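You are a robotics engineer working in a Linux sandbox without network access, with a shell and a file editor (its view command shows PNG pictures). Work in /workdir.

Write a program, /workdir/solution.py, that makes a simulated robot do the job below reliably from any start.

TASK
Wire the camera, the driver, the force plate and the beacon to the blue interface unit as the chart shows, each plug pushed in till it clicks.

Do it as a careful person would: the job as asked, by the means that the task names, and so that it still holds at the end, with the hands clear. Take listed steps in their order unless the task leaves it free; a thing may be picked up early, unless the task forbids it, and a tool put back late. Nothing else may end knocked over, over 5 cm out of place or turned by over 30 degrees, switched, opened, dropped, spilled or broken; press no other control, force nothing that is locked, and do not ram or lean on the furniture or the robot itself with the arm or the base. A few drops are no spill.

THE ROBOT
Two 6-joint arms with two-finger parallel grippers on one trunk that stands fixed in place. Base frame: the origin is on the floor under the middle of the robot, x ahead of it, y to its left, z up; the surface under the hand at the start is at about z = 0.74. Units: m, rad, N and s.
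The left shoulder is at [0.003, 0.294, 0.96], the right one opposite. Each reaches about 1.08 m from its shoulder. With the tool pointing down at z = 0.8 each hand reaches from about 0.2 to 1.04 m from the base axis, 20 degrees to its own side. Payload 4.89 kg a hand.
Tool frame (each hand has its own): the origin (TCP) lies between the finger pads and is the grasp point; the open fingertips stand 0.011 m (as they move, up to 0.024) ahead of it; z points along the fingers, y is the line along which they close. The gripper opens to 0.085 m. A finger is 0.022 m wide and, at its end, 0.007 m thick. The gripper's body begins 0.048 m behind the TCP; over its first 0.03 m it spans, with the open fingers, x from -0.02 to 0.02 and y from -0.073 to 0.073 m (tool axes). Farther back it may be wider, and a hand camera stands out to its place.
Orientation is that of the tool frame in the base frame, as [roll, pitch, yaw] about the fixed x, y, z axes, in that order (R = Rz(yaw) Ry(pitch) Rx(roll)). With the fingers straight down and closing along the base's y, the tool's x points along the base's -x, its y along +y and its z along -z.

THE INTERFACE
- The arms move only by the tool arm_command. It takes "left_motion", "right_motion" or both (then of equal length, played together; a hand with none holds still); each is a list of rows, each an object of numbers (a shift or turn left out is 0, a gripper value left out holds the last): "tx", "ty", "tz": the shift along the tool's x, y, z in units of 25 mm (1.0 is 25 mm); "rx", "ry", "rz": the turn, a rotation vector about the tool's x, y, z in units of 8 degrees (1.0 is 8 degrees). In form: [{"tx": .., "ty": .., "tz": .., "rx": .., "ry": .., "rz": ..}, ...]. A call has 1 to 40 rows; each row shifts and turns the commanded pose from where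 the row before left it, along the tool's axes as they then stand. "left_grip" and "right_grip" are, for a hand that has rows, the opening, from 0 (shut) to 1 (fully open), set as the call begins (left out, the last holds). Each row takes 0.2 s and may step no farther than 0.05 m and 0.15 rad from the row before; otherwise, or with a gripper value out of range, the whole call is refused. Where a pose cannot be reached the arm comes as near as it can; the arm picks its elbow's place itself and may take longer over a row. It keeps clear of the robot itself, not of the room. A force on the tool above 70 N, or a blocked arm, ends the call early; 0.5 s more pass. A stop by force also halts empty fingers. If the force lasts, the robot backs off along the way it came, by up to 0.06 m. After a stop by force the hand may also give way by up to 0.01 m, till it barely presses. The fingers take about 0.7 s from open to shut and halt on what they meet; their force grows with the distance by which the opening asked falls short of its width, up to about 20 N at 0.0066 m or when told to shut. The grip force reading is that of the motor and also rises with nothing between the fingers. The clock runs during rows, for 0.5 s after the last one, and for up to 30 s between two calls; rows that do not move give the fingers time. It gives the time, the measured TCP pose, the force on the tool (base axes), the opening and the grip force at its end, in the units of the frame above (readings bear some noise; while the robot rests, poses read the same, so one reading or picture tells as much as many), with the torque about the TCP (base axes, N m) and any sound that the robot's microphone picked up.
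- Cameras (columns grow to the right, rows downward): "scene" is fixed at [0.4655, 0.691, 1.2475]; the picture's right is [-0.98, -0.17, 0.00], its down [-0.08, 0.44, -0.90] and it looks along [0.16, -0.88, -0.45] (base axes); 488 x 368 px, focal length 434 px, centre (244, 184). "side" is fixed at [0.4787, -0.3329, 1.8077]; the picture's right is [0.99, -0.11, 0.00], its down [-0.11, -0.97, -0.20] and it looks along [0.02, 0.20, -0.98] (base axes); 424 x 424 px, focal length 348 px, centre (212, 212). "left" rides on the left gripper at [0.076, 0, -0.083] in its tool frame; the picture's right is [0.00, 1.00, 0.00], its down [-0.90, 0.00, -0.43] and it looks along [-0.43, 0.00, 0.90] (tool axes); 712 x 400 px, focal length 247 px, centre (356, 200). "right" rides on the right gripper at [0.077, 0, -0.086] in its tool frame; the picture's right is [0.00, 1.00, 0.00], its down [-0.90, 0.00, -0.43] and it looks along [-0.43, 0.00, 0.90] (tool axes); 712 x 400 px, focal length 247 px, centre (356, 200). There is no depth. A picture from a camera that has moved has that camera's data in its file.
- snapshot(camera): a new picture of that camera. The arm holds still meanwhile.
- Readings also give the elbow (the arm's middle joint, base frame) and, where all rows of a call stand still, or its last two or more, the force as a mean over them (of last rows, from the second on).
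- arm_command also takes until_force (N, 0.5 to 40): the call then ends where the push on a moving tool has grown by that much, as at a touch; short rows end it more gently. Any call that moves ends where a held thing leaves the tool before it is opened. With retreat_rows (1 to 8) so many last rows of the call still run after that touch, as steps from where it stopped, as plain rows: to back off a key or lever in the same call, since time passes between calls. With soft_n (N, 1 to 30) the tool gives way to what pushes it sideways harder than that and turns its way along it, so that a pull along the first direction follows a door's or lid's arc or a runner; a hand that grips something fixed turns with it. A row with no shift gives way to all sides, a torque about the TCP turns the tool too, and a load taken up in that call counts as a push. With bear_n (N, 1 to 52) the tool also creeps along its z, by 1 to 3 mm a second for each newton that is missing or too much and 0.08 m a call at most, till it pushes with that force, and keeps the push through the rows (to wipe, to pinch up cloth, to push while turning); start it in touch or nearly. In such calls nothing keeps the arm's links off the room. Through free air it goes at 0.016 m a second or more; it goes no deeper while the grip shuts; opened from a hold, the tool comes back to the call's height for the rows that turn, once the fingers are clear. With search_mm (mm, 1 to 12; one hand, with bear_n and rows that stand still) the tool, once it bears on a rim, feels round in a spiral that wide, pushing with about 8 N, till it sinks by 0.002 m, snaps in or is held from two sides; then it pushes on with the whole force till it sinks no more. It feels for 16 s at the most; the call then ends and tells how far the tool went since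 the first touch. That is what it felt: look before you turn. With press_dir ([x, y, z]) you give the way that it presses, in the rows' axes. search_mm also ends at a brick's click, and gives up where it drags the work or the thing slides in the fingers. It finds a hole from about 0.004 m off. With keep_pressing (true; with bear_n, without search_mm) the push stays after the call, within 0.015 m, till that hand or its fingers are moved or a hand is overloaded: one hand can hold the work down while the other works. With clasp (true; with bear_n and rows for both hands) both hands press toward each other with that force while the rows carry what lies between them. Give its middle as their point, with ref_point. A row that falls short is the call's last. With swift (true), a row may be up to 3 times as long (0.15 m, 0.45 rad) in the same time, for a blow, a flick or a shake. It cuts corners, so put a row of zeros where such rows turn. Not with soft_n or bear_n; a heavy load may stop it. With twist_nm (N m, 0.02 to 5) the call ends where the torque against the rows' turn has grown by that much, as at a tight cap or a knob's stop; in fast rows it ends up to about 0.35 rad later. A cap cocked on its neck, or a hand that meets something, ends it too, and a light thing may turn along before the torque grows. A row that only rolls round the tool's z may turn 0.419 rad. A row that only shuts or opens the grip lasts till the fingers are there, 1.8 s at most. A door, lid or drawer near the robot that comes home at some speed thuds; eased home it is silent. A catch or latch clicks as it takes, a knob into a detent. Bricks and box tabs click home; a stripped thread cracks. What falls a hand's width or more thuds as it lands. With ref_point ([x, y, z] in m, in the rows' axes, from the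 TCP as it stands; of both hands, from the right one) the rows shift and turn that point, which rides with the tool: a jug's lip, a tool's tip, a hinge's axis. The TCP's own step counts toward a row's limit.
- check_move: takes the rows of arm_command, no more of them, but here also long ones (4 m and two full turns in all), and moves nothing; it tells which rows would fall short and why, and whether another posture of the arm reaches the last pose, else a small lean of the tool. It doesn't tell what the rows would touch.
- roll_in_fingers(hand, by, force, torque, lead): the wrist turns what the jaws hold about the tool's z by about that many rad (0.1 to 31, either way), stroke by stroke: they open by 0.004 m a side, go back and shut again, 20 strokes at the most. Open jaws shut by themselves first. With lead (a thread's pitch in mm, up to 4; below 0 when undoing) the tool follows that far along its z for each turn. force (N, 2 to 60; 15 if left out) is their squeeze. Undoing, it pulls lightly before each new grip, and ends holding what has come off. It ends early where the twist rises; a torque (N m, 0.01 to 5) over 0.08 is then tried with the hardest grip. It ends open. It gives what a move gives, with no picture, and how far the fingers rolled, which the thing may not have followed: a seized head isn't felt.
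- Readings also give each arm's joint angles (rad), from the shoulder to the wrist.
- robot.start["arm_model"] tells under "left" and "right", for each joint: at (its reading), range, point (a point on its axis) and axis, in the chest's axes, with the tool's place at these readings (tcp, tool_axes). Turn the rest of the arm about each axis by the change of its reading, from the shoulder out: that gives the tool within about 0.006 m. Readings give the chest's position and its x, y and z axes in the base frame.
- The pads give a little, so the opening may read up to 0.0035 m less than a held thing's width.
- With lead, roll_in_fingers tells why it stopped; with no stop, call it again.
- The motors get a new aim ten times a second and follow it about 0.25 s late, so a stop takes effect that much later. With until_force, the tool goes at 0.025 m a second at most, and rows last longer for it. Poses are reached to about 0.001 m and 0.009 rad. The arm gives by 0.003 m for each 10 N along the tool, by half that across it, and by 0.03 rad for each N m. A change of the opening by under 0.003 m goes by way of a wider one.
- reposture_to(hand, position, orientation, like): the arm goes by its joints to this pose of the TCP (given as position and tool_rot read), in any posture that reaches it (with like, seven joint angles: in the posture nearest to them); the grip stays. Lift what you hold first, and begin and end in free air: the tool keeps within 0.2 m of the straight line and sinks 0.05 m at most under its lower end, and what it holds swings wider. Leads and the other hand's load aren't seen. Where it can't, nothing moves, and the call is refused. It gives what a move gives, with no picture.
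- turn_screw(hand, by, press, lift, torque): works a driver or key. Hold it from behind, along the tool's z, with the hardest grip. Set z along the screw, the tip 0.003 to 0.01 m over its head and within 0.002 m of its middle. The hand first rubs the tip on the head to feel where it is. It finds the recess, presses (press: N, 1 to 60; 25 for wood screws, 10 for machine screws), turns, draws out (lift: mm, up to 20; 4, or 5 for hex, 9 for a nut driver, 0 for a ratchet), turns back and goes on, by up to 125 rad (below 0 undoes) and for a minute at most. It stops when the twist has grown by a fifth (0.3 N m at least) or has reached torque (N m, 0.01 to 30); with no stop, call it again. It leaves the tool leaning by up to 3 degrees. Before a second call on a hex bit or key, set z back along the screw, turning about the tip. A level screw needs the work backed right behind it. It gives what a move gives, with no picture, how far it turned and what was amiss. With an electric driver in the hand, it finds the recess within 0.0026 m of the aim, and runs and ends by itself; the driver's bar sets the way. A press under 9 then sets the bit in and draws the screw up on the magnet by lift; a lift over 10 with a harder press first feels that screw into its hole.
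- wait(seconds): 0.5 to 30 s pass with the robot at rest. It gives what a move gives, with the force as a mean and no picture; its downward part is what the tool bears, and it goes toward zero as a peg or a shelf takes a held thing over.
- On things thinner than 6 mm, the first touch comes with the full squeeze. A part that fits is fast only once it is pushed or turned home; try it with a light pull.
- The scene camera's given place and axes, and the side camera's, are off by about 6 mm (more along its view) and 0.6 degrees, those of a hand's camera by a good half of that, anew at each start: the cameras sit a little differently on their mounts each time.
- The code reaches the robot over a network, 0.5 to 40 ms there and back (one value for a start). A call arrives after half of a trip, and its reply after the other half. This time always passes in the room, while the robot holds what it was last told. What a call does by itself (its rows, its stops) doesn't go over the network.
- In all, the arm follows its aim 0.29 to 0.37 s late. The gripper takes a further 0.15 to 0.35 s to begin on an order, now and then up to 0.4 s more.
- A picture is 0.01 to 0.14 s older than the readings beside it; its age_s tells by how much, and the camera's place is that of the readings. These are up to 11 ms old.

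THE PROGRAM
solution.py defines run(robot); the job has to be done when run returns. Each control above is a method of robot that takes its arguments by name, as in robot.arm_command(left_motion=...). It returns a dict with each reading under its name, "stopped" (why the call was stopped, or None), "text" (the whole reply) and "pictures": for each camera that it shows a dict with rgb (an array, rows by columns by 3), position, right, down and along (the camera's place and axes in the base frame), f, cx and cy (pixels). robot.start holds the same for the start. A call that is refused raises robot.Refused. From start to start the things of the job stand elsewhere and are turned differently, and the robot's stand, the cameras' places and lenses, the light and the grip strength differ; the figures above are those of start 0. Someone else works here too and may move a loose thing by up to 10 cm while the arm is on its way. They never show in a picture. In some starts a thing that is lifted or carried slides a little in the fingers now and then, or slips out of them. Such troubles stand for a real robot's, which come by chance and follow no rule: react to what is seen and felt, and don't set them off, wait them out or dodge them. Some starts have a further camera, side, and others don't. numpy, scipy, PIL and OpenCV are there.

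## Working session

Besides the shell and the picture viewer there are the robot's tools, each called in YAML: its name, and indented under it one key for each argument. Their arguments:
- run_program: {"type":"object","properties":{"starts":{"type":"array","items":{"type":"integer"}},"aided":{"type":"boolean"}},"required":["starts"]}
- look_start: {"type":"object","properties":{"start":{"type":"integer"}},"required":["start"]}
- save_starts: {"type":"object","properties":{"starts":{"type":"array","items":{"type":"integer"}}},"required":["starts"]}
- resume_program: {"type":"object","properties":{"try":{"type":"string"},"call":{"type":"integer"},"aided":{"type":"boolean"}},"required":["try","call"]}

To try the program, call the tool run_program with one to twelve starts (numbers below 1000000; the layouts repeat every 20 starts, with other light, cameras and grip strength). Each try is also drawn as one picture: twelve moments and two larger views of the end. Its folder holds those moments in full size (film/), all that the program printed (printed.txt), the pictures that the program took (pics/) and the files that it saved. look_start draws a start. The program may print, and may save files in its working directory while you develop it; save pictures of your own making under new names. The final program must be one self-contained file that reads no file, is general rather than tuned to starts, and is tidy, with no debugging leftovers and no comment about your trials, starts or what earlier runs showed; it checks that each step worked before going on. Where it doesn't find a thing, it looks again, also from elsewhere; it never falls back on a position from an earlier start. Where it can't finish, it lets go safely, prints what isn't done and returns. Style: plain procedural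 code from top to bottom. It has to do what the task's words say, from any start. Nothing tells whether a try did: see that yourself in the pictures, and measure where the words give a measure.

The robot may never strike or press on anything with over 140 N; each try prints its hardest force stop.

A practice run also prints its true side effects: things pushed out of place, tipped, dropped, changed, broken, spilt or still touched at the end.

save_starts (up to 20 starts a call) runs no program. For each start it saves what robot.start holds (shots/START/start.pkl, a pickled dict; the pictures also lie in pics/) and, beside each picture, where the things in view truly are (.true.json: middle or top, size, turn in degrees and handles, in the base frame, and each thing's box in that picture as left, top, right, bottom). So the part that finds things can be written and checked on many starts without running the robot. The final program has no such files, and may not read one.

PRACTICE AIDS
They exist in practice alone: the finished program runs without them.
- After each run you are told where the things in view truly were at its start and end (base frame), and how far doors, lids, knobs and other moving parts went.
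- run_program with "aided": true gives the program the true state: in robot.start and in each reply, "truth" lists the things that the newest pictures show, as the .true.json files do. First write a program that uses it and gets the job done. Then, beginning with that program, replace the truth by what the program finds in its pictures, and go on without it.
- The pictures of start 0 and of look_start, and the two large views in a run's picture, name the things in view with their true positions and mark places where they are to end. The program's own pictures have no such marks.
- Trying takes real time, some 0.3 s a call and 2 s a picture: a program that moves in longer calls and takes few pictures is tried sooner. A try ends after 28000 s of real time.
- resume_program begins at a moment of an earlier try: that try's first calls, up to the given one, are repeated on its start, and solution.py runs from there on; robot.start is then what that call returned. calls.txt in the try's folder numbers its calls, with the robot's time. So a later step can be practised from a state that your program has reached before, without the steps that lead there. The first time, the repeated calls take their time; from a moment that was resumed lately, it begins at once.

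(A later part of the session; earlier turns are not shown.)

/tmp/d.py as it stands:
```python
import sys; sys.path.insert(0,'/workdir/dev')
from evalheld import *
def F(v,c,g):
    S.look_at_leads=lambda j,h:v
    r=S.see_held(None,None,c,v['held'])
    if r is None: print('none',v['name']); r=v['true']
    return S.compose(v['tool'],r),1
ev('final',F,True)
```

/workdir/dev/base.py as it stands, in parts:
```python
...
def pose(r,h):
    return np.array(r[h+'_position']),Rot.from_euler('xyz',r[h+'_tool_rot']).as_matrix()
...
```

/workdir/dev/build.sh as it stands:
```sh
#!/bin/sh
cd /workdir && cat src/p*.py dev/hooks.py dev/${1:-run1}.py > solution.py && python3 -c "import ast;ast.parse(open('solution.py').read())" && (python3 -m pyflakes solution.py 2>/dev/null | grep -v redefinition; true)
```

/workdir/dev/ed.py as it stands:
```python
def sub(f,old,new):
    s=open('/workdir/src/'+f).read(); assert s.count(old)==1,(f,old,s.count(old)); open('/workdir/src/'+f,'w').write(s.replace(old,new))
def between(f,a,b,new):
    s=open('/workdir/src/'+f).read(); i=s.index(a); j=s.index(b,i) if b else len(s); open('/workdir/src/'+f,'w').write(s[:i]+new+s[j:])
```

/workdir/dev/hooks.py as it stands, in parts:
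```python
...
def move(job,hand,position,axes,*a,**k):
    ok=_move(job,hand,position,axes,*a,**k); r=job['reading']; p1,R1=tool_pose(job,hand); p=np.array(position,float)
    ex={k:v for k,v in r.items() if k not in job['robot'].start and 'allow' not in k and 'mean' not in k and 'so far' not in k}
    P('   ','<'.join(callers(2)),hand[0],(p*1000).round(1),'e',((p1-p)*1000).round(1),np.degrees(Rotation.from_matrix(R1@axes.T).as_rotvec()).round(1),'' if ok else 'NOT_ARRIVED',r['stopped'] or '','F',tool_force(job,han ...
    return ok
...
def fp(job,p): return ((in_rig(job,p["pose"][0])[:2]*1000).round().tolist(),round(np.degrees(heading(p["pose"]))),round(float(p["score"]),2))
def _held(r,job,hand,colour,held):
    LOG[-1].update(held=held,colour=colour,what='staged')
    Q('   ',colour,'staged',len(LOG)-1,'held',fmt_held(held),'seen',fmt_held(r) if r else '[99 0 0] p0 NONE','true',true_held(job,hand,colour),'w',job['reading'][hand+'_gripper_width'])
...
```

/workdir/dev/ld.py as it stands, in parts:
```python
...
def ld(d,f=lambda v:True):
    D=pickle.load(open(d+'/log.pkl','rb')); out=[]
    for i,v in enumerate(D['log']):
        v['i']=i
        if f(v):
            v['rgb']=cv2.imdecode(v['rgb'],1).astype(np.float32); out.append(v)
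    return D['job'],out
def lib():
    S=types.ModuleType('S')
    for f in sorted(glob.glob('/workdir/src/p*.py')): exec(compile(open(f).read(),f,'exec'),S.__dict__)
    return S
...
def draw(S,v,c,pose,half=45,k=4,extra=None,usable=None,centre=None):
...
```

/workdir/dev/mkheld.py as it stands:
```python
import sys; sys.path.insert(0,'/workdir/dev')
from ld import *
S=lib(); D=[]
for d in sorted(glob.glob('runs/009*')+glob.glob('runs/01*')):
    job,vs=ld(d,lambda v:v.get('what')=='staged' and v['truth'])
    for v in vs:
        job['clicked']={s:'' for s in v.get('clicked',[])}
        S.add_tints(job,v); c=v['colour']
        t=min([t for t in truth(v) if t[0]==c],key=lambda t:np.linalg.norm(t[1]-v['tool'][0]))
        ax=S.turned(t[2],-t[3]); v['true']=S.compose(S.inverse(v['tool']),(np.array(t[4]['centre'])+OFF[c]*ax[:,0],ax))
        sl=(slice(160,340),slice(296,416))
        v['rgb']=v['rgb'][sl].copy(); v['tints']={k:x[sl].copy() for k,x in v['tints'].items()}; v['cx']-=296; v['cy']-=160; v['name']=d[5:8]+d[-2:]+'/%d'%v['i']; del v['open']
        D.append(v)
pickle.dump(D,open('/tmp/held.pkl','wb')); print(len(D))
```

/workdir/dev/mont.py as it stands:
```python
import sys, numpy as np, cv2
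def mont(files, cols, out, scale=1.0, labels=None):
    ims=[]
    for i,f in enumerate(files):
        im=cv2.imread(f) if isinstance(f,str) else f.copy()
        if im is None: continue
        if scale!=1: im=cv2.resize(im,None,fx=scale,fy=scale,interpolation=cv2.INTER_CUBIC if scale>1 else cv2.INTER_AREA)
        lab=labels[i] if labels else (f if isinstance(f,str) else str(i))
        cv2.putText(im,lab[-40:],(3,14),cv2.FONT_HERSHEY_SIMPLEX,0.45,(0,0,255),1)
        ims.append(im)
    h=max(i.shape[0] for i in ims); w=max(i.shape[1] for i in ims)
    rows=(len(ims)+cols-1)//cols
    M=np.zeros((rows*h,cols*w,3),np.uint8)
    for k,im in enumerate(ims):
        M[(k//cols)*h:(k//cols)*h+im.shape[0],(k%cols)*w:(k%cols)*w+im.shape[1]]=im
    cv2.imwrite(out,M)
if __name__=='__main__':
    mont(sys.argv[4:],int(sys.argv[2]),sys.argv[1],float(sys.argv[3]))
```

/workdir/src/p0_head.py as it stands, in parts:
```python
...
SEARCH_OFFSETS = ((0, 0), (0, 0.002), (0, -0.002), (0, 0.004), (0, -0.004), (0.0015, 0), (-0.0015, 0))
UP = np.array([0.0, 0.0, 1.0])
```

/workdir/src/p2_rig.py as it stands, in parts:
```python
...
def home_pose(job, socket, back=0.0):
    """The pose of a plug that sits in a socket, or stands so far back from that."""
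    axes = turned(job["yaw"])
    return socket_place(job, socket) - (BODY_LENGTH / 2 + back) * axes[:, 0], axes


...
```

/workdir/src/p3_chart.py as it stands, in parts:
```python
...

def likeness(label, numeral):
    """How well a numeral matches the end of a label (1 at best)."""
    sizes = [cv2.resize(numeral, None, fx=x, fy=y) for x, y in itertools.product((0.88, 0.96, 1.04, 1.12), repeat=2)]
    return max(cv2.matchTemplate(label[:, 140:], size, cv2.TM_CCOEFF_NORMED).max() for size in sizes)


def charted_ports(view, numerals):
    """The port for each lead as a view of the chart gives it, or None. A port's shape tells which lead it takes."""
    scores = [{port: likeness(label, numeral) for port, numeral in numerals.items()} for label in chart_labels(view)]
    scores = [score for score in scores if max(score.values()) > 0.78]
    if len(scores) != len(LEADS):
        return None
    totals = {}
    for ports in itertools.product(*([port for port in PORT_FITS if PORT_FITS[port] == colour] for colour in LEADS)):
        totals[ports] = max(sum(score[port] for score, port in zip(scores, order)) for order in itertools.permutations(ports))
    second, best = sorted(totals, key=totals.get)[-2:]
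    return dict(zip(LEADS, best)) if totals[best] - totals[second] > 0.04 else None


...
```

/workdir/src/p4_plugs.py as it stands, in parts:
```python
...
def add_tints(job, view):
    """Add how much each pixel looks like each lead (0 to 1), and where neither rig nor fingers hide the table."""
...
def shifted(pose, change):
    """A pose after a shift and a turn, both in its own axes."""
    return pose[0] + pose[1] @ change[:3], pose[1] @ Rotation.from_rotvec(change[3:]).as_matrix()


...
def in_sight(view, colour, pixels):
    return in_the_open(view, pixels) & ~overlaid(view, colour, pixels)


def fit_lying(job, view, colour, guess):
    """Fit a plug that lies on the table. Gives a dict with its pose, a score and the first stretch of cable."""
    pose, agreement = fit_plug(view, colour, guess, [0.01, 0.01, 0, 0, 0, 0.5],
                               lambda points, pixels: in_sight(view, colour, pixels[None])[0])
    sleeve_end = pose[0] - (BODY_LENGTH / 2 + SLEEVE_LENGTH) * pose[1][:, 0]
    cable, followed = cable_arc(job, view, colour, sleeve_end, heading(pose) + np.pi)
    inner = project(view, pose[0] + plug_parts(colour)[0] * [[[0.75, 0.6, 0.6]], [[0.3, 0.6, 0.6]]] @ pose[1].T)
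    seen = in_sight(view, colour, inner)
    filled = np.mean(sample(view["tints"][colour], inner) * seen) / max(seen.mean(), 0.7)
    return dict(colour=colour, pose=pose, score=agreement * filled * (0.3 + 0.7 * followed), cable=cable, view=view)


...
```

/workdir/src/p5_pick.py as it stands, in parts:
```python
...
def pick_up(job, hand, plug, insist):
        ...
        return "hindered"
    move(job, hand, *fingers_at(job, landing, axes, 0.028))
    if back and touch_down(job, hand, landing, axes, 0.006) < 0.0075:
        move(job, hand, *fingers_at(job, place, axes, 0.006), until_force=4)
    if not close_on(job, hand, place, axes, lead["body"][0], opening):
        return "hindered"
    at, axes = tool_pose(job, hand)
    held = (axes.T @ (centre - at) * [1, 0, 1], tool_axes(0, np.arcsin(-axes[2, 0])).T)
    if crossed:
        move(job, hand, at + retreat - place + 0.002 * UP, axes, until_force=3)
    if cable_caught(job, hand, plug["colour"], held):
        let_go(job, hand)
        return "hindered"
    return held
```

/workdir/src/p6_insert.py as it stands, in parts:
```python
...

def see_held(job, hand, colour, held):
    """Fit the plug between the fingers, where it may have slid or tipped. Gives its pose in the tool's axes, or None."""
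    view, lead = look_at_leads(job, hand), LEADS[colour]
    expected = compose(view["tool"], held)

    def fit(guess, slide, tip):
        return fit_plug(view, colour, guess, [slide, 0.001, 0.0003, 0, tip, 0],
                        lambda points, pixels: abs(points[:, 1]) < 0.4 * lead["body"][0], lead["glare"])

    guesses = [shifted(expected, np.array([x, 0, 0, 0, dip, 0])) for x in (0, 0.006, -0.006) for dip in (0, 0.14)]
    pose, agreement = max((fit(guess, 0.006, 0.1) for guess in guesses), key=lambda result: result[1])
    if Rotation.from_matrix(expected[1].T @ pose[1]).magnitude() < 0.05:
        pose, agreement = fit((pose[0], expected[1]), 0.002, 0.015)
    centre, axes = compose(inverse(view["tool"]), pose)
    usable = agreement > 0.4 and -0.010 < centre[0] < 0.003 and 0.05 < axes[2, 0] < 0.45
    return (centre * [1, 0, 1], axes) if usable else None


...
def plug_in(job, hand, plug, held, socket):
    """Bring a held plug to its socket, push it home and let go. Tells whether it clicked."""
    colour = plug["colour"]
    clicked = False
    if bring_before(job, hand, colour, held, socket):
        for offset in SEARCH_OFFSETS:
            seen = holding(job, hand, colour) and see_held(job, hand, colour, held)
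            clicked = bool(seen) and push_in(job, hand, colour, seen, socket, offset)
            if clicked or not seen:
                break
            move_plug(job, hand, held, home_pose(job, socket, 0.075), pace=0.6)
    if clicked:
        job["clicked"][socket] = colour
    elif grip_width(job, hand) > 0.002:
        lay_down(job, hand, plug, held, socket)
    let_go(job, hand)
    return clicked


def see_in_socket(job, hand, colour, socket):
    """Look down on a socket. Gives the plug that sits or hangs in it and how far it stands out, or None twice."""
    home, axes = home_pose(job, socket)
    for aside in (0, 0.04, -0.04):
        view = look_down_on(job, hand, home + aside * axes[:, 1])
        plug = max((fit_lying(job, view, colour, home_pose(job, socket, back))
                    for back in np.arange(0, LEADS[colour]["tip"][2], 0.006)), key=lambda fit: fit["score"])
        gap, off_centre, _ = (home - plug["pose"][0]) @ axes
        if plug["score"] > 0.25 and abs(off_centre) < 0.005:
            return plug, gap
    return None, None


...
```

```bash
cd /workdir && cat > dev/evalseat.py <<'E'
import sys; sys.path.insert(0,'/workdir/dev')
from ld import *
import re
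S=lib(); R=[]
for d in sorted(glob.glob(sys.argv[1])):
    job,vs=ld(d,lambda v:'see_in_socket' in v['tag']); V={v['i']:v for v in vs}
    for l in open(d+'/out.txt'):
        m=re.match(r'# (?:seat|SEAT) (\w+) (.+) (\d+) \(',l)
        if not m: continue
        c,s,i=m.groups(); s=int(s) if s.isdigit() else s; v=V[int(i)]
        job['clicked']={s:'' for s in v['clicked']}; S.add_tints(job,v)
        S.look_down_on=lambda *a:v
        p,gap=S.see_in_socket(job,'left',c,s)
        R.append((gap*1000 if p else 99,p['score'] if p else 0,c,d[5:8]+d[-3:]+'/'+i,draw(S,v,c,p['pose'] if p else S.home_pose(job,s),half=32,k=3,usable=lambda a,px:S.in_sight(v,c,px[None])[0])[::-1,::-1].copy()))
for c in S.LEADS:
    r=np.array([x[:2] for x in R if x[2]==c]); print(c,len(r),np.percentile(r,[0,10,50,90,100],axis=0).T.round(2).tolist())
R.sort(key=lambda x:-abs(x[0])); mont([x[4] for x in R[:8]],8,'v/a.png',1,['%s %.1f %.2f'%(x[3],x[0],x[1]) for x in R[:8]])
E
python3 dev/evalseat.py 'runs/01[234]*'
```

```text
black 33 [[-1.91, -1.3, -0.87, -0.13, 0.61], [0.65, 0.78, 0.89, 0.99, 1.0]]
green 34 [[-1.51, -1.08, -0.7, 0.45, 0.99], [0.69, 0.77, 0.89, 1.0, 1.0]]
white 31 [[-0.72, -0.61, -0.32, 0.29, 3.56], [0.79, 0.87, 0.92, 1.0, 1.0]]
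orange 34 [[-0.93, -0.81, -0.47, 0.05, 0.28], [0.75, 0.8, 0.95, 1.0, 1.0]]
```

View /workdir/v/a.png

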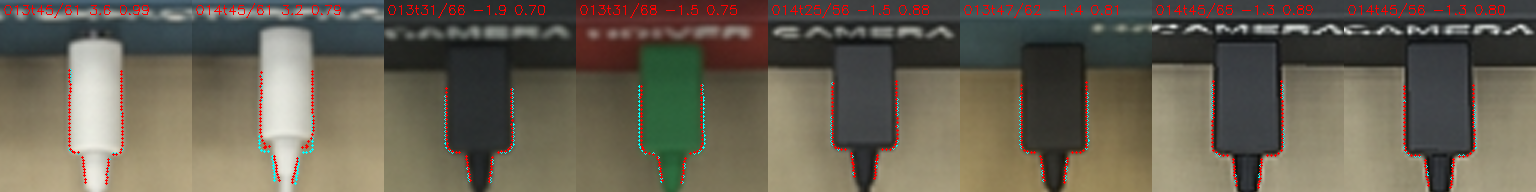

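```bash
cd /workdir/dev && python3 - <<'E'
from ed import *
sub('p4_plugs.py','''    return dict(colour=colour, pose=pose, score=agreement * filled * (0.3 + 0.7 * followed), cable=cable, view=view)''',
'''    return dict(colour=colour, pose=pose, view=view, cable=cable, likeness=agreement * filled,
                score=agreement * filled * (0.3 + 0.7 * followed))''')
sub('p4_plugs.py','''"""Fit a plug that lies on the table. Gives a dict with its pose, a score and the first stretch of cable."""''',
'''"""Fit a level plug at a known height. Its likeness (0 to 1) rates the plug alone, its score also the cable."""''')
sub('p6_insert.py','key=lambda fit: fit["score"])','key=lambda fit: fit["likeness"])')
sub('p6_insert.py','plug["score"] > 0.25 and','plug["likeness"] > 0.35 and')
sub('p6_insert.py','''    guesses = [shifted(expected, np.array([x, 0, 0, 0, dip, 0])) for x in (0, 0.006, -0.006) for dip in (0, 0.14)]
''','''    guesses = [shifted(expected, np.array([slide, 0, 0, 0, dip, 0]))
               for dip in (0, 0.14) for slide in (0, 0.005, -0.005, 0.010, 0.015)]
''')
sub('p6_insert.py','-0.010 < centre[0]','-0.015 < centre[0]')
sub('p6_insert.py','def fit(guess, slide, tip):','def fit(guess, slide, dip):'); sub('p6_insert.py','0.0003, 0, tip, 0]','0.0003, 0, dip, 0]')
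sub('p5_pick.py','''    if crossed:
        move(job, hand, at + retreat - place + 0.002 * UP, axes, until_force=3)
''','''    move(job, hand, at + 0.003 * UP, axes, rest=2)
    if crossed:
        move(job, hand, at + 0.003 * UP + retreat - place, axes, until_force=5)
''')
sub('p3_chart.py','def likeness(','def numeral_match('); sub('p3_chart.py','port: likeness(','port: numeral_match(')
E
cd .. && dev/build.sh && python3 dev/evalseat.py 'runs/01[234]*' && python3 dev/mkheld.py && python3 /tmp/d.py | cut -c1-150
```

```text
black 33 [[-1.91, -1.3, -0.87, -0.14, 0.6], [0.65, 0.78, 0.89, 0.99, 1.0]]
green 34 [[-1.51, -1.09, -0.68, 0.5, 1.01], [0.69, 0.77, 0.89, 1.0, 1.0]]
white 31 [[-0.72, -0.61, -0.32, 0.29, 3.56], [0.79, 0.87, 0.92, 1.0, 1.0]]
orange 34 [[-0.93, -0.81, -0.47, 0.05, 0.28], [0.75, 0.8, 0.95, 1.0, 1.0]]
285
    01134/41 white [ 0.6  0.2 -3.2] 13.9 8.0 1
    01325/43 white [2.7 0.9 1.2] 13.0 17.1 1
    01325/50 white [1.6 1.8 1.3] 11.1 14.0 1
    01325/57 white [1.8 3.2 1.3] 14.2 18.2 1
    01325/64 white [1.  1.1 0.9] 11.4 14.2 1
none 01331/42
    01345/43 white [3.7 1.  0.5] 13.9 17.0 1
    01445/43 white [4.3 1.1 1.1] 13.8 17.4 1
none 01451/42
final
   black 71 med [ 0.2 -0.1  0.2  0.   1. ] p90 [0.9 0.5 0.6 0.3 0. ] max [1.2 0.8 0.8 1.5 0. ]
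   green 70 med [ 0.1 -0.1  0.1  0.1  1. ] p90 [0.8 0.5 0.6 0.5 0. ] max [3.1 0.8 0.9 8.7 0. ]
   white 74 med [ 0.4  0.1  0.1 -0.1  1. ] p90 [1.6 0.7 1.  2.2 0. ] max [4.  3.1 3.3 6.  0. ]
   orange 70 med [ 0.5  0.  -0.   0.   1. ] p90 [1.3 0.6 0.7 0.5 0. ] max [1.6 0.7 1.1 1.7 0. ]
```

```bash
cd /workdir/dev && python3 - <<'E'
from ed import *
between('p0_head.py','SEARCH_OFFSETS','UP = np','')
sub('p0_head.py','UP = np.array([0.0, 0.0, 1.0])\n','''UP = np.array([0.0, 0.0, 1.0])
# The pushes tried at a socket: how far to aim to the left and up, and whether to believe that the plug has tipped.
PUSHES = (((0, 0), True), ((0, 0.0015), False), ((0, 0.003), True), ((0, -0.0015), False), ((0, -0.003), True),
          ((0.0015, 0), False), ((-0.0015, 0), False))
''')
sub('p6_insert.py','def see_held(job, hand, colour, held):','def see_held(job, hand, colour, held, may_tip):')
sub('p6_insert.py','    if Rotation.from_matrix(expected[1].T @ pose[1]).magnitude() < 0.05:','    if not may_tip or Rotation.from_matrix(expected[1].T @ pose[1]).magnitude() < 0.06:')
sub('p6_insert.py','for offset in SEARCH_OFFSETS:','for offset, may_tip in PUSHES:')
sub('p6_insert.py','see_held(job, hand, colour, held)\n','see_held(job, hand, colour, held, may_tip)\n')
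s=open('hooks.py').read().replace('def _held(r,job,hand,colour,held):','def _held(r,job,hand,colour,held,may):'); open('hooks.py','w').write(s)
open('evalseat.py','a').write("print([(x[3],round(float(x[0]),1)) for x in R[:4]])\n")
E
cd .. && dev/build.sh && python3 dev/evalseat.py 'runs/01[34]*45' | tail -1
```

```text
[('013t45/61', 3.6), ('014t45/61', 3.2), ('014t45/65', -1.3), ('014t45/56', -1.3)]
```

run_program:
  starts: [60,61,62,63,64,65,66,67,68,69,70,71]
  aided: true

```text
start 60: the program ran to its end; ended at 642 s after 359 calls; force stops 0; side effects: none; picture: runs/015_start60/film.png
truly, at the start (base frame, m): black lead middle [0.562, 0.2, 0.743]; black lead plug middle [0.696, 0.215, 0.747], turned -111.0 degrees; black lead plug middle [0.651, 0.099, 0.747], turned -111.0 degrees; green lead middle [0.54, -0.031, 0.743]; green lead plug middle [0.673, -0.003, 0.748], turned -105.0 degrees; green lead plug middle [0.641, -0.123, 0.748], turned -105.0 degrees; white lead middle [0.561, -0.296, 0.744]; white lead plug middle [0.696, -0.343, 0.748], turned -84.0 degrees; white lead plug middle [0.685, -0.219, 0.748], turned -84.0 degrees; orange lead middle [0.558, -0.316, 0.743]; orange lead plug middle [0.655, -0.415, 0.747], turned -110.0 degrees; orange lead plug middle [0.688, -0.295, 0.747], turned -106.0 degrees
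truly, at the end (base frame, m): black lead middle [0.665, 0.037, 0.762]; black lead plug middle [0.765, 0.175, 0.78], turned -90.0 degrees; black lead plug middle [0.765, -0.099, 0.78], turned -90.0 degrees; green lead middle [0.656, -0.037, 0.758]; green lead plug middle [0.767, 0.065, 0.78], turned -90.0 degrees; green lead plug middle [0.767, -0.147, 0.78], turned -90.0 degrees; white lead middle [0.655, -0.3, 0.759]; white lead plug middle [0.776, -0.405, 0.78], turned -90.0 degrees; white lead plug middle [0.776, -0.193, 0.78], turned -90.0 degrees; orange lead middle [0.658, -0.399, 0.758]; orange lead plug middle [0.766, -0.515, 0.78], turned -90.0 degrees; orange lead plug middle [0.766, -0.287, 0.78], turned -90.0 degrees; gripper thumb middle [0.583, 0.51, 0.789], turned -90.0 degrees; gripper finger middle [0.591, 0.57, 0.789], turned -90.0 degrees; thumb nut middle [0.647, 0.43, 0.751], turned -90.0 degrees; thumb nut middle [0.709, 0.43, 0.751], turned -90.0 degrees
All four leads are wired as the chart shows; each plug clicked and sits home.

start 61: the program ran to its end; ended at 645 s after 368 calls; force stops 0; side effects: none; picture: runs/015_start61/film.png
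truly, at the start (base frame, m): black lead middle [0.51, 0.141, 0.743]; black lead plug middle [0.591, 0.249, 0.747], turned -64.0 degrees; black lead plug middle [0.644, 0.137, 0.747], turned -64.0 degrees; green lead middle [0.511, -0.083, 0.744]; green lead plug middle [0.647, -0.085, 0.748], turned -118.0 degrees; green lead plug middle [0.59, -0.195, 0.748], turned -119.0 degrees; white lead middle [0.522, -0.193, 0.743]; white lead plug middle [0.652, -0.255, 0.748], turned -91.0 degrees; white lead plug middle [0.65, -0.132, 0.748], turned -92.0 degrees; orange lead middle [0.515, -0.394, 0.743]; orange lead plug middle [0.615, -0.484, 0.747], turned -104.0 degrees; orange lead plug middle [0.646, -0.364, 0.747], turned -104.0 degrees
truly, at the end (base frame, m): black lead middle [0.666, 0.088, 0.757]; black lead plug middle [0.765, 0.225, 0.779], turned -90.0 degrees; black lead plug middle [0.765, -0.05, 0.78], turned -90.0 degrees; green lead middle [0.655, 0.01, 0.759]; green lead plug middle [0.767, 0.115, 0.78], turned -90.0 degrees; green lead plug middle [0.767, -0.097, 0.78], turned -90.0 degrees; white lead middle [0.656, -0.25, 0.757]; white lead plug middle [0.776, -0.355, 0.78], turned -90.0 degrees; white lead plug middle [0.776, -0.143, 0.78], turned -90.0 degrees; orange lead middle [0.657, -0.352, 0.759]; orange lead plug middle [0.766, -0.465, 0.78], turned -90.0 degrees; orange lead plug middle [0.766, -0.238, 0.78], turned -90.0 degrees; gripper thumb middle [0.583, 0.56, 0.789], turned -90.0 degrees; thumb nut middle [0.647, 0.48, 0.751], turned -90.0 degrees; thumb nut middle [0.709, 0.48, 0.751], turned -90.0 degrees; thumb nut middle [0.771, 0.48, 0.751], turned -90.0 degrees
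All four leads are wired as the chart shows; each plug clicked and sits home.

start 62: the program ran to its end; ended at 669 s after 392 calls; force stops 0; side effects: none; picture: runs/015_start62/film.png
truly, at the start (base frame, m): black lead middle [0.302, 0.163, 0.74]; black lead plug middle [0.417, 0.232, 0.747], turned -87.0 degrees; black lead plug middle [0.424, 0.108, 0.747], turned -87.0 degrees; green lead middle [0.392, -0.036, 0.743]; green lead plug middle [0.513, 0.026, 0.748], turned -90.0 degrees; green lead plug middle [0.513, -0.098, 0.748], turned -90.0 degrees; white lead middle [0.368, -0.261, 0.743]; white lead plug middle [0.512, -0.266, 0.748], turned -66.0 degrees; white lead plug middle [0.463, -0.152, 0.748], turned -66.0 degrees; orange lead middle [0.356, -0.46, 0.743]; orange lead plug middle [0.482, -0.508, 0.747], turned -84.0 degrees; orange lead plug middle [0.469, -0.385, 0.747], turned -84.0 degrees
truly, at the end (base frame, m): black lead middle [0.516, 0.087, 0.762]; black lead plug middle [0.615, 0.225, 0.78], turned -90.0 degrees; black lead plug middle [0.615, -0.049, 0.78], turned -90.0 degrees; green lead middle [0.505, 0.012, 0.758]; green lead plug middle [0.617, 0.115, 0.78], turned -90.0 degrees; green lead plug middle [0.617, -0.097, 0.78], turned -90.0 degrees; white lead middle [0.506, -0.25, 0.758]; white lead plug middle [0.626, -0.355, 0.78], turned -90.0 degrees; white lead plug middle [0.626, -0.143, 0.78], turned -90.0 degrees; orange lead middle [0.507, -0.352, 0.759]; orange lead plug middle [0.616, -0.465, 0.78], turned -90.0 degrees; orange lead plug middle [0.616, -0.237, 0.78], turned -90.0 degrees; gripper thumb middle [0.433, 0.56, 0.789], turned -90.0 degrees; gripper finger middle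 [0.441, 0.62, 0.789], turned -90.0 degrees
All four leads are wired as the chart shows; each plug clicked and sits home.

start 63: the program ran to its end; ended at 635 s after 377 calls; force stops 0; side effects: none; picture: runs/015_start63/film.png
truly, at the start (base frame, m): black lead middle [0.343, 0.134, 0.743]; black lead plug middle [0.43, 0.237, 0.747], turned -68.0 degrees; black lead plug middle [0.477, 0.122, 0.747], turned -68.0 degrees; green lead middle [0.409, -0.104, 0.743]; green lead plug middle [0.497, 0.0, 0.748], turned -68.0 degrees; green lead plug middle [0.545, -0.115, 0.748], turned -68.0 degrees; white lead middle [0.406, -0.246, 0.743]; white lead plug middle [0.541, -0.296, 0.748], turned -85.0 degrees; white lead plug middle [0.53, -0.173, 0.748], turned -85.0 degrees; orange lead middle [0.375, -0.429, 0.743]; orange lead plug middle [0.502, -0.475, 0.747], turned -83.0 degrees; orange lead plug middle [0.486, -0.352, 0.747], turned -83.0 degrees; wiring chart middle [0.874, -0.083, 0.873], turned -84.0 degrees
truly, at the end (base frame, m): black lead middle [0.517, 0.088, 0.758]; black lead plug middle [0.615, 0.225, 0.78], turned -90.0 degrees; black lead plug middle [0.615, -0.05, 0.78], turned -90.0 degrees; green lead middle [0.505, 0.009, 0.759]; green lead plug middle [0.617, 0.115, 0.78], turned -90.0 degrees; green lead plug middle [0.617, -0.097, 0.78], turned -90.0 degrees; white lead middle [0.505, -0.249, 0.758]; white lead plug middle [0.626, -0.355, 0.78], turned -90.0 degrees; white lead plug middle [0.626, -0.144, 0.78], turned -90.0 degrees; orange lead middle [0.507, -0.352, 0.76]; orange lead plug middle [0.616, -0.465, 0.78], turned -90.0 degrees; orange lead plug middle [0.616, -0.237, 0.78],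 turned -90.0 degrees; gripper thumb middle [0.433, 0.56, 0.789], turned -90.0 degrees; thumb nut middle [0.497, 0.48, 0.751], turned -90.0 degrees; thumb nut middle [0.559, 0.48, 0.751], turned -90.0 degrees; gripper finger middle [0.441, 0.62, 0.789], turned -90.0 degrees
All four leads are wired as the chart shows; each plug clicked and sits home.

start 64: the program ran to its end; ended at 641 s after 371 calls; force stops 0; side effects: none; picture: runs/015_start64/film.png
truly, at the start (base frame, m): black lead middle [0.45, -0.016, 0.743]; black lead plug middle [0.541, 0.083, 0.747], turned -70.0 degrees; black lead plug middle [0.583, -0.033, 0.747], turned -70.0 degrees; green lead middle [0.409, -0.141, 0.744]; green lead plug middle [0.486, -0.028, 0.748], turned -60.0 degrees; green lead plug middle [0.546, -0.136, 0.748], turned -61.0 degrees; white lead middle [0.442, -0.35, 0.743]; white lead plug middle [0.579, -0.393, 0.748], turned -82.0 degrees; white lead plug middle [0.562, -0.27, 0.748], turned -82.0 degrees; orange lead middle [0.362, -0.405, 0.744]; orange lead plug middle [0.495, -0.426, 0.747], turned -72.0 degrees; orange lead plug middle [0.457, -0.31, 0.747], turned -70.0 degrees; wiring chart middle [0.867, -0.075, 0.873], turned -92.0 degrees
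truly, at the end (base frame, m): black lead middle [0.517, 0.036, 0.758]; black lead plug middle [0.615, 0.175, 0.78], turned -90.0 degrees; black lead plug middle [0.615, -0.099, 0.78], turned -90.0 degrees; green lead middle [0.505, -0.042, 0.759]; green lead plug middle [0.617, 0.065, 0.78], turned -90.0 degrees; green lead plug middle [0.618, -0.146, 0.78], turned -90.0 degrees; white lead middle [0.505, -0.301, 0.758]; white lead plug middle [0.625, -0.405, 0.78], turned -90.0 degrees; white lead plug middle [0.626, -0.193, 0.78], turned -90.0 degrees; orange lead middle [0.507, -0.4, 0.759]; orange lead plug middle [0.616, -0.515, 0.78], turned -90.0 degrees; orange lead plug middle [0.616, -0.287, 0.78], turned -90.0 degrees; gripper thumb middle [0.433, 0.51, 0.789], turned -90.0 degrees; thumb nut middle [0.497, 0.43, 0.751], turned -90.0 degrees; gripper finger middle [0.441, 0.57, 0.789], turned -90.0 degrees; thumb nut middle [0.559, 0.43, 0.751], turned -90.0 degrees
All four leads are wired as the chart shows; each plug clicked and sits home.

start 65: the program ran to its end; ended at 1150 s after 675 calls; force stops 0; side effects: none; picture: runs/015_start65/film.png
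truly, at the start (base frame, m): black lead middle [0.527, 0.168, 0.743]; black lead plug middle [0.65, 0.225, 0.747], turned -93.0 degrees; black lead plug middle [0.644, 0.101, 0.747], turned -93.0 degrees; green lead middle [0.599, -0.04, 0.744]; green lead plug middle [0.724, 0.023, 0.748], turned -89.0 degrees; green lead plug middle [0.718, -0.102, 0.748], turned -91.0 degrees; white lead middle [0.574, -0.159, 0.744]; white lead plug middle [0.66, -0.273, 0.748], turned -119.0 degrees; white lead plug middle [0.719, -0.167, 0.748], turned -114.0 degrees; orange lead middle [0.588, -0.459, 0.743]; orange lead plug middle [0.722, -0.46, 0.747], turned -63.0 degrees; orange lead plug middle [0.666, -0.35, 0.747], turned -63.0 degrees; thumb nut middle [0.647, 0.48, 0.751], turned -90.0 degrees; thumb nut middle [0.709, 0.48, 0.751], turned -90.0 degrees; thumb nut middle [0.771, 0.48, 0.751], turned -90.0 degrees
truly, at the end (base frame, m): black lead middle [0.665, 0.087, 0.759]; black lead plug middle [0.764, 0.224, 0.78], turned -89.0 degrees; black lead plug middle [0.765, -0.05, 0.78], turned -90.0 degrees; green lead middle [0.661, -0.005, 0.758]; green lead plug middle [0.767, 0.115, 0.78], turned -90.0 degrees; green lead plug middle [0.767, -0.096, 0.781], turned -92.0 degrees; white lead middle [0.659, -0.22, 0.756]; white lead plug middle [0.776, -0.355, 0.78], turned -90.0 degrees; white lead plug middle [0.749, -0.112, 0.759], turned -99.0 degrees; orange lead middle [0.657, -0.353, 0.759]; orange lead plug middle [0.765, -0.465, 0.78], turned -90.0 degrees; orange lead plug middle [0.766, -0.238, 0.78], turned -89.0 degrees; palm plate middle [0.768, 0.617, 0.753], turned -78.0 degrees
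Not done: the white lead is not plugged into port 4.

start 66: the program ran to its end; ended at 649 s after 367 calls; force stops 0; side effects: none; picture: runs/015_start66/film.png
truly, at the start (base frame, m): black lead middle [0.489, -0.006, 0.743]; black lead plug middle [0.606, 0.059, 0.747], turned -89.0 degrees; black lead plug middle [0.61, -0.065, 0.747], turned -88.0 degrees; green lead middle [0.399, -0.133, 0.743]; green lead plug middle [0.528, -0.09, 0.748], turned -99.0 degrees; green lead plug middle [0.509, -0.213, 0.748], turned -99.0 degrees; white lead middle [0.457, -0.344, 0.744]; white lead plug middle [0.572, -0.429, 0.748], turned -100.0 degrees; white lead plug middle [0.597, -0.308, 0.748], turned -101.0 degrees; orange lead middle [0.483, -0.476, 0.743]; orange lead plug middle [0.55, -0.59, 0.747], turned -122.0 degrees; orange lead plug middle [0.619, -0.487, 0.747], turned -124.0 degrees
truly, at the end (base frame, m): black lead middle [0.566, -0.012, 0.758]; black lead plug middle [0.664, 0.125, 0.78], turned -89.0 degrees; black lead plug middle [0.666, -0.149, 0.78], turned -90.0 degrees; green lead middle [0.555, -0.09, 0.759]; green lead plug middle [0.667, 0.015, 0.78], turned -90.0 degrees; green lead plug middle [0.668, -0.196, 0.78], turned -90.0 degrees; white lead middle [0.555, -0.349, 0.758]; white lead plug middle [0.676, -0.455, 0.78], turned -90.0 degrees; white lead plug middle [0.676, -0.243, 0.78], turned -90.0 degrees; orange lead middle [0.557, -0.45, 0.759]; orange lead plug middle [0.666, -0.565, 0.78], turned -90.0 degrees; orange lead plug middle [0.666, -0.337, 0.78], turned -90.0 degrees
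All four leads are wired as the chart shows; each plug clicked and sits home.

start 67: the program ran to its end; ended at 673 s after 382 calls; force stops 0; side effects: none; picture: runs/015_start67/film.png
truly, at the start (base frame, m): black lead middle [0.483, 0.029, 0.744]; black lead plug middle [0.573, 0.127, 0.747], turned -65.0 degrees; black lead plug middle [0.618, 0.015, 0.747], turned -70.0 degrees; green lead middle [0.514, 0.055, 0.744]; green lead plug middle [0.649, 0.08, 0.748], turned -106.0 degrees; green lead plug middle [0.611, -0.04, 0.748], turned -106.0 degrees; white lead middle [0.468, -0.142, 0.743]; white lead plug middle [0.558, -0.255, 0.748], turned -116.0 degrees; white lead plug middle [0.612, -0.143, 0.748], turned -116.0 degrees; orange lead middle [0.509, -0.45, 0.743]; orange lead plug middle [0.615, -0.533, 0.747], turned -101.0 degrees; orange lead plug middle [0.638, -0.411, 0.747], turned -101.0 degrees
truly, at the end (base frame, m): black lead middle [0.616, 0.088, 0.757]; black lead plug middle [0.715, 0.225, 0.779], turned -90.0 degrees; black lead plug middle [0.715, -0.05, 0.78], turned -90.0 degrees; green lead middle [0.605, 0.01, 0.759]; green lead plug middle [0.717, 0.115, 0.78], turned -90.0 degrees; green lead plug middle [0.717, -0.097, 0.78], turned -90.0 degrees; white lead middle [0.605, -0.251, 0.758]; white lead plug middle [0.726, -0.355, 0.78], turned -90.0 degrees; white lead plug middle [0.726, -0.144, 0.78], turned -90.0 degrees; orange lead middle [0.607, -0.349, 0.759]; orange lead plug middle [0.716, -0.465, 0.779], turned -90.0 degrees; orange lead plug middle [0.715, -0.237, 0.78], turned -90.0 degrees
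All four leads are wired as the chart shows; each plug clicked and sits home.

start 68: the program ran to its end; ended at 653 s after 363 calls; force stops 0; side effects: none; picture: runs/015_start68/film.png
truly, at the start (base frame, m): black lead middle [0.521, 0.131, 0.743]; black lead plug middle [0.65, 0.167, 0.747], turned -102.0 degrees; black lead plug middle [0.625, 0.046, 0.747], turned -102.0 degrees; green lead middle [0.551, -0.099, 0.743]; green lead plug middle [0.657, -0.013, 0.748], turned -78.0 degrees; green lead plug middle [0.682, -0.135, 0.748], turned -78.0 degrees; white lead middle [0.487, -0.237, 0.743]; white lead plug middle [0.585, -0.341, 0.748], turned -107.0 degrees; white lead plug middle [0.631, -0.224, 0.748], turned -111.0 degrees; orange lead middle [0.447, -0.345, 0.744]; orange lead plug middle [0.567, -0.417, 0.747], turned -96.0 degrees; orange lead plug middle [0.564, -0.287, 0.747], turned -94.0 degrees
truly, at the end (base frame, m): black lead middle [0.615, 0.038, 0.761]; black lead plug middle [0.715, 0.175, 0.78], turned -89.0 degrees; black lead plug middle [0.716, -0.099, 0.78], turned -90.0 degrees; green lead middle [0.605, -0.042, 0.758]; green lead plug middle [0.717, 0.065, 0.78], turned -90.0 degrees; green lead plug middle [0.718, -0.146, 0.78], turned -90.0 degrees; white lead middle [0.605, -0.301, 0.758]; white lead plug middle [0.726, -0.405, 0.78], turned -90.0 degrees; white lead plug middle [0.726, -0.193, 0.78], turned -90.0 degrees; orange lead middle [0.607, -0.399, 0.759]; orange lead plug middle [0.716, -0.515, 0.78], turned -90.0 degrees; orange lead plug middle [0.716, -0.287, 0.78], turned -90.0 degrees
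All four leads are wired as the chart shows; each plug clicked and sits home.

start 69: the program ran to its end; ended at 682 s after 390 calls; force stops 0; side effects: none; picture: runs/015_start69/film.png
truly, at the start (base frame, m): black lead middle [0.533, 0.161, 0.743]; black lead plug middle [0.63, 0.254, 0.747], turned -74.0 degrees; black lead plug middle [0.665, 0.135, 0.747], turned -74.0 degrees; green lead middle [0.538, 0.0, 0.743]; green lead plug middle [0.674, 0.007, 0.748], turned -114.0 degrees; green lead plug middle [0.623, -0.106, 0.748], turned -114.0 degrees; white lead middle [0.483, -0.21, 0.743]; white lead plug middle [0.599, -0.295, 0.748], turned -101.0 degrees; white lead plug middle [0.623, -0.174, 0.748], turned -101.0 degrees; orange lead middle [0.485, -0.45, 0.743]; orange lead plug middle [0.609, -0.503, 0.747], turned -86.0 degrees; orange lead plug middle [0.6, -0.38, 0.747], turned -86.0 degrees
truly, at the end (base frame, m): black lead middle [0.614, 0.089, 0.761]; black lead plug middle [0.715, 0.225, 0.779], turned -89.0 degrees; black lead plug middle [0.715, -0.048, 0.78], turned -94.0 degrees; green lead middle [0.605, 0.013, 0.757]; green lead plug middle [0.717, 0.115, 0.78], turned -90.0 degrees; green lead plug middle [0.717, -0.097, 0.779], turned -90.0 degrees; white lead middle [0.605, -0.25, 0.758]; white lead plug middle [0.726, -0.355, 0.78], turned -90.0 degrees; white lead plug middle [0.726, -0.144, 0.78], turned -90.0 degrees; orange lead middle [0.607, -0.352, 0.759]; orange lead plug middle [0.716, -0.465, 0.78], turned -90.0 degrees; orange lead plug middle [0.716, -0.238, 0.78], turned -90.0 degrees; gripper thumb middle [0.533, 0.56, 0.789], turned -90.0 degrees; thumb nut middle [0.597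, 0.48, 0.751], turned -90.0 degrees; gripper finger middle [0.541, 0.62, 0.789], turned -90.0 degrees; thumb nut middle [0.659, 0.48, 0.751], turned -90.0 degrees
All four leads are wired as the chart shows; each plug clicked and sits home.

start 70: the program ran to its end; ended at 640 s after 365 calls; force stops 0; side effects: none; picture: runs/015_start70/film.png
truly, at the start (base frame, m): black lead middle [0.52, 0.085, 0.743]; black lead plug middle [0.596, 0.196, 0.747], turned -62.0 degrees; black lead plug middle [0.655, 0.087, 0.747], turned -62.0 degrees; green lead middle [0.441, -0.06, 0.743]; green lead plug middle [0.571, -0.02, 0.748], turned -100.0 degrees; green lead plug middle [0.55, -0.142, 0.748], turned -100.0 degrees; white lead middle [0.499, -0.209, 0.743]; white lead plug middle [0.615, -0.277, 0.748], turned -102.0 degrees; white lead plug middle [0.641, -0.157, 0.748], turned -102.0 degrees; orange lead middle [0.385, -0.344, 0.737]; orange lead plug middle [0.489, -0.429, 0.747], turned -102.0 degrees; orange lead plug middle [0.514, -0.309, 0.747], turned -102.0 degrees
truly, at the end (base frame, m): black lead middle [0.615, 0.088, 0.761]; black lead plug middle [0.715, 0.225, 0.78], turned -89.0 degrees; black lead plug middle [0.715, -0.049, 0.78], turned -92.0 degrees; green lead middle [0.605, 0.008, 0.758]; green lead plug middle [0.717, 0.115, 0.78], turned -90.0 degrees; green lead plug middle [0.717, -0.097, 0.78], turned -90.0 degrees; white lead middle [0.607, -0.263, 0.759]; white lead plug middle [0.726, -0.355, 0.78], turned -90.0 degrees; white lead plug middle [0.726, -0.144, 0.78], turned -90.0 degrees; orange lead middle [0.607, -0.353, 0.76]; orange lead plug middle [0.716, -0.465, 0.78], turned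 -90.0 degrees; orange lead plug middle [0.716, -0.238, 0.78], turned -90.0 degrees; gripper thumb middle [0.533, 0.56, 0.789], turned -90.0 degrees; gripper finger middle [0.541, 0.62, 0.789], turned -90.0 degrees; thumb nut middle [0.659, 0.48, 0.751], turned -90.0 degrees; thumb nut middle [0.721, 0.48, 0.751], turned -90.0 degrees
All four leads are wired as the chart shows; each plug clicked and sits home.

start 71: the program ran to its end; ended at 728 s after 407 calls; force stops 0; side effects: none; picture: runs/015_start71/film.png
truly, at the start (base frame, m): black lead middle [0.492, 0.172, 0.743]; black lead plug middle [0.607, 0.241, 0.747], turned -86.0 degrees; black lead plug middle [0.615, 0.117, 0.747], turned -86.0 degrees; green lead middle [0.484, -0.013, 0.743]; green lead plug middle [0.62, -0.019, 0.748], turned -119.0 degrees; green lead plug middle [0.56, -0.127, 0.748], turned -119.0 degrees; white lead middle [0.484, -0.229, 0.743]; white lead plug middle [0.607, -0.303, 0.748], turned -96.0 degrees; white lead plug middle [0.619, -0.18, 0.748], turned -96.0 degrees; orange lead middle [0.438, -0.253, 0.744]; orange lead plug middle [0.527, -0.354, 0.747], turned -112.0 degrees; orange lead plug middle [0.572, -0.241, 0.747], turned -110.0 degrees
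truly, at the end (base frame, m): black lead middle [0.617, 0.087, 0.758]; black lead plug middle [0.715, 0.225, 0.78], turned -90.0 degrees; black lead plug middle [0.715, -0.049, 0.78], turned -90.0 degrees; green lead middle [0.605, 0.008, 0.759]; green lead plug middle [0.717, 0.115, 0.78], turned -90.0 degrees; green lead plug middle [0.717, -0.096, 0.78], turned -90.0 degrees; white lead middle [0.605, -0.25, 0.758]; white lead plug middle [0.726, -0.355, 0.78], turned -90.0 degrees; white lead plug middle [0.725, -0.144, 0.78], turned -90.0 degrees; orange lead middle [0.607, -0.352, 0.759]; orange lead plug middle [0.716, -0.465, 0.78], turned -90.0 degrees; orange lead plug middle [0.716, -0.237, 0.78], turned -90.0 degrees; palm plate middle [0.718, 0.617, 0.753], turned -78.0 degrees
All four leads are wired as the chart shows; each plug clicked and sits home.
```

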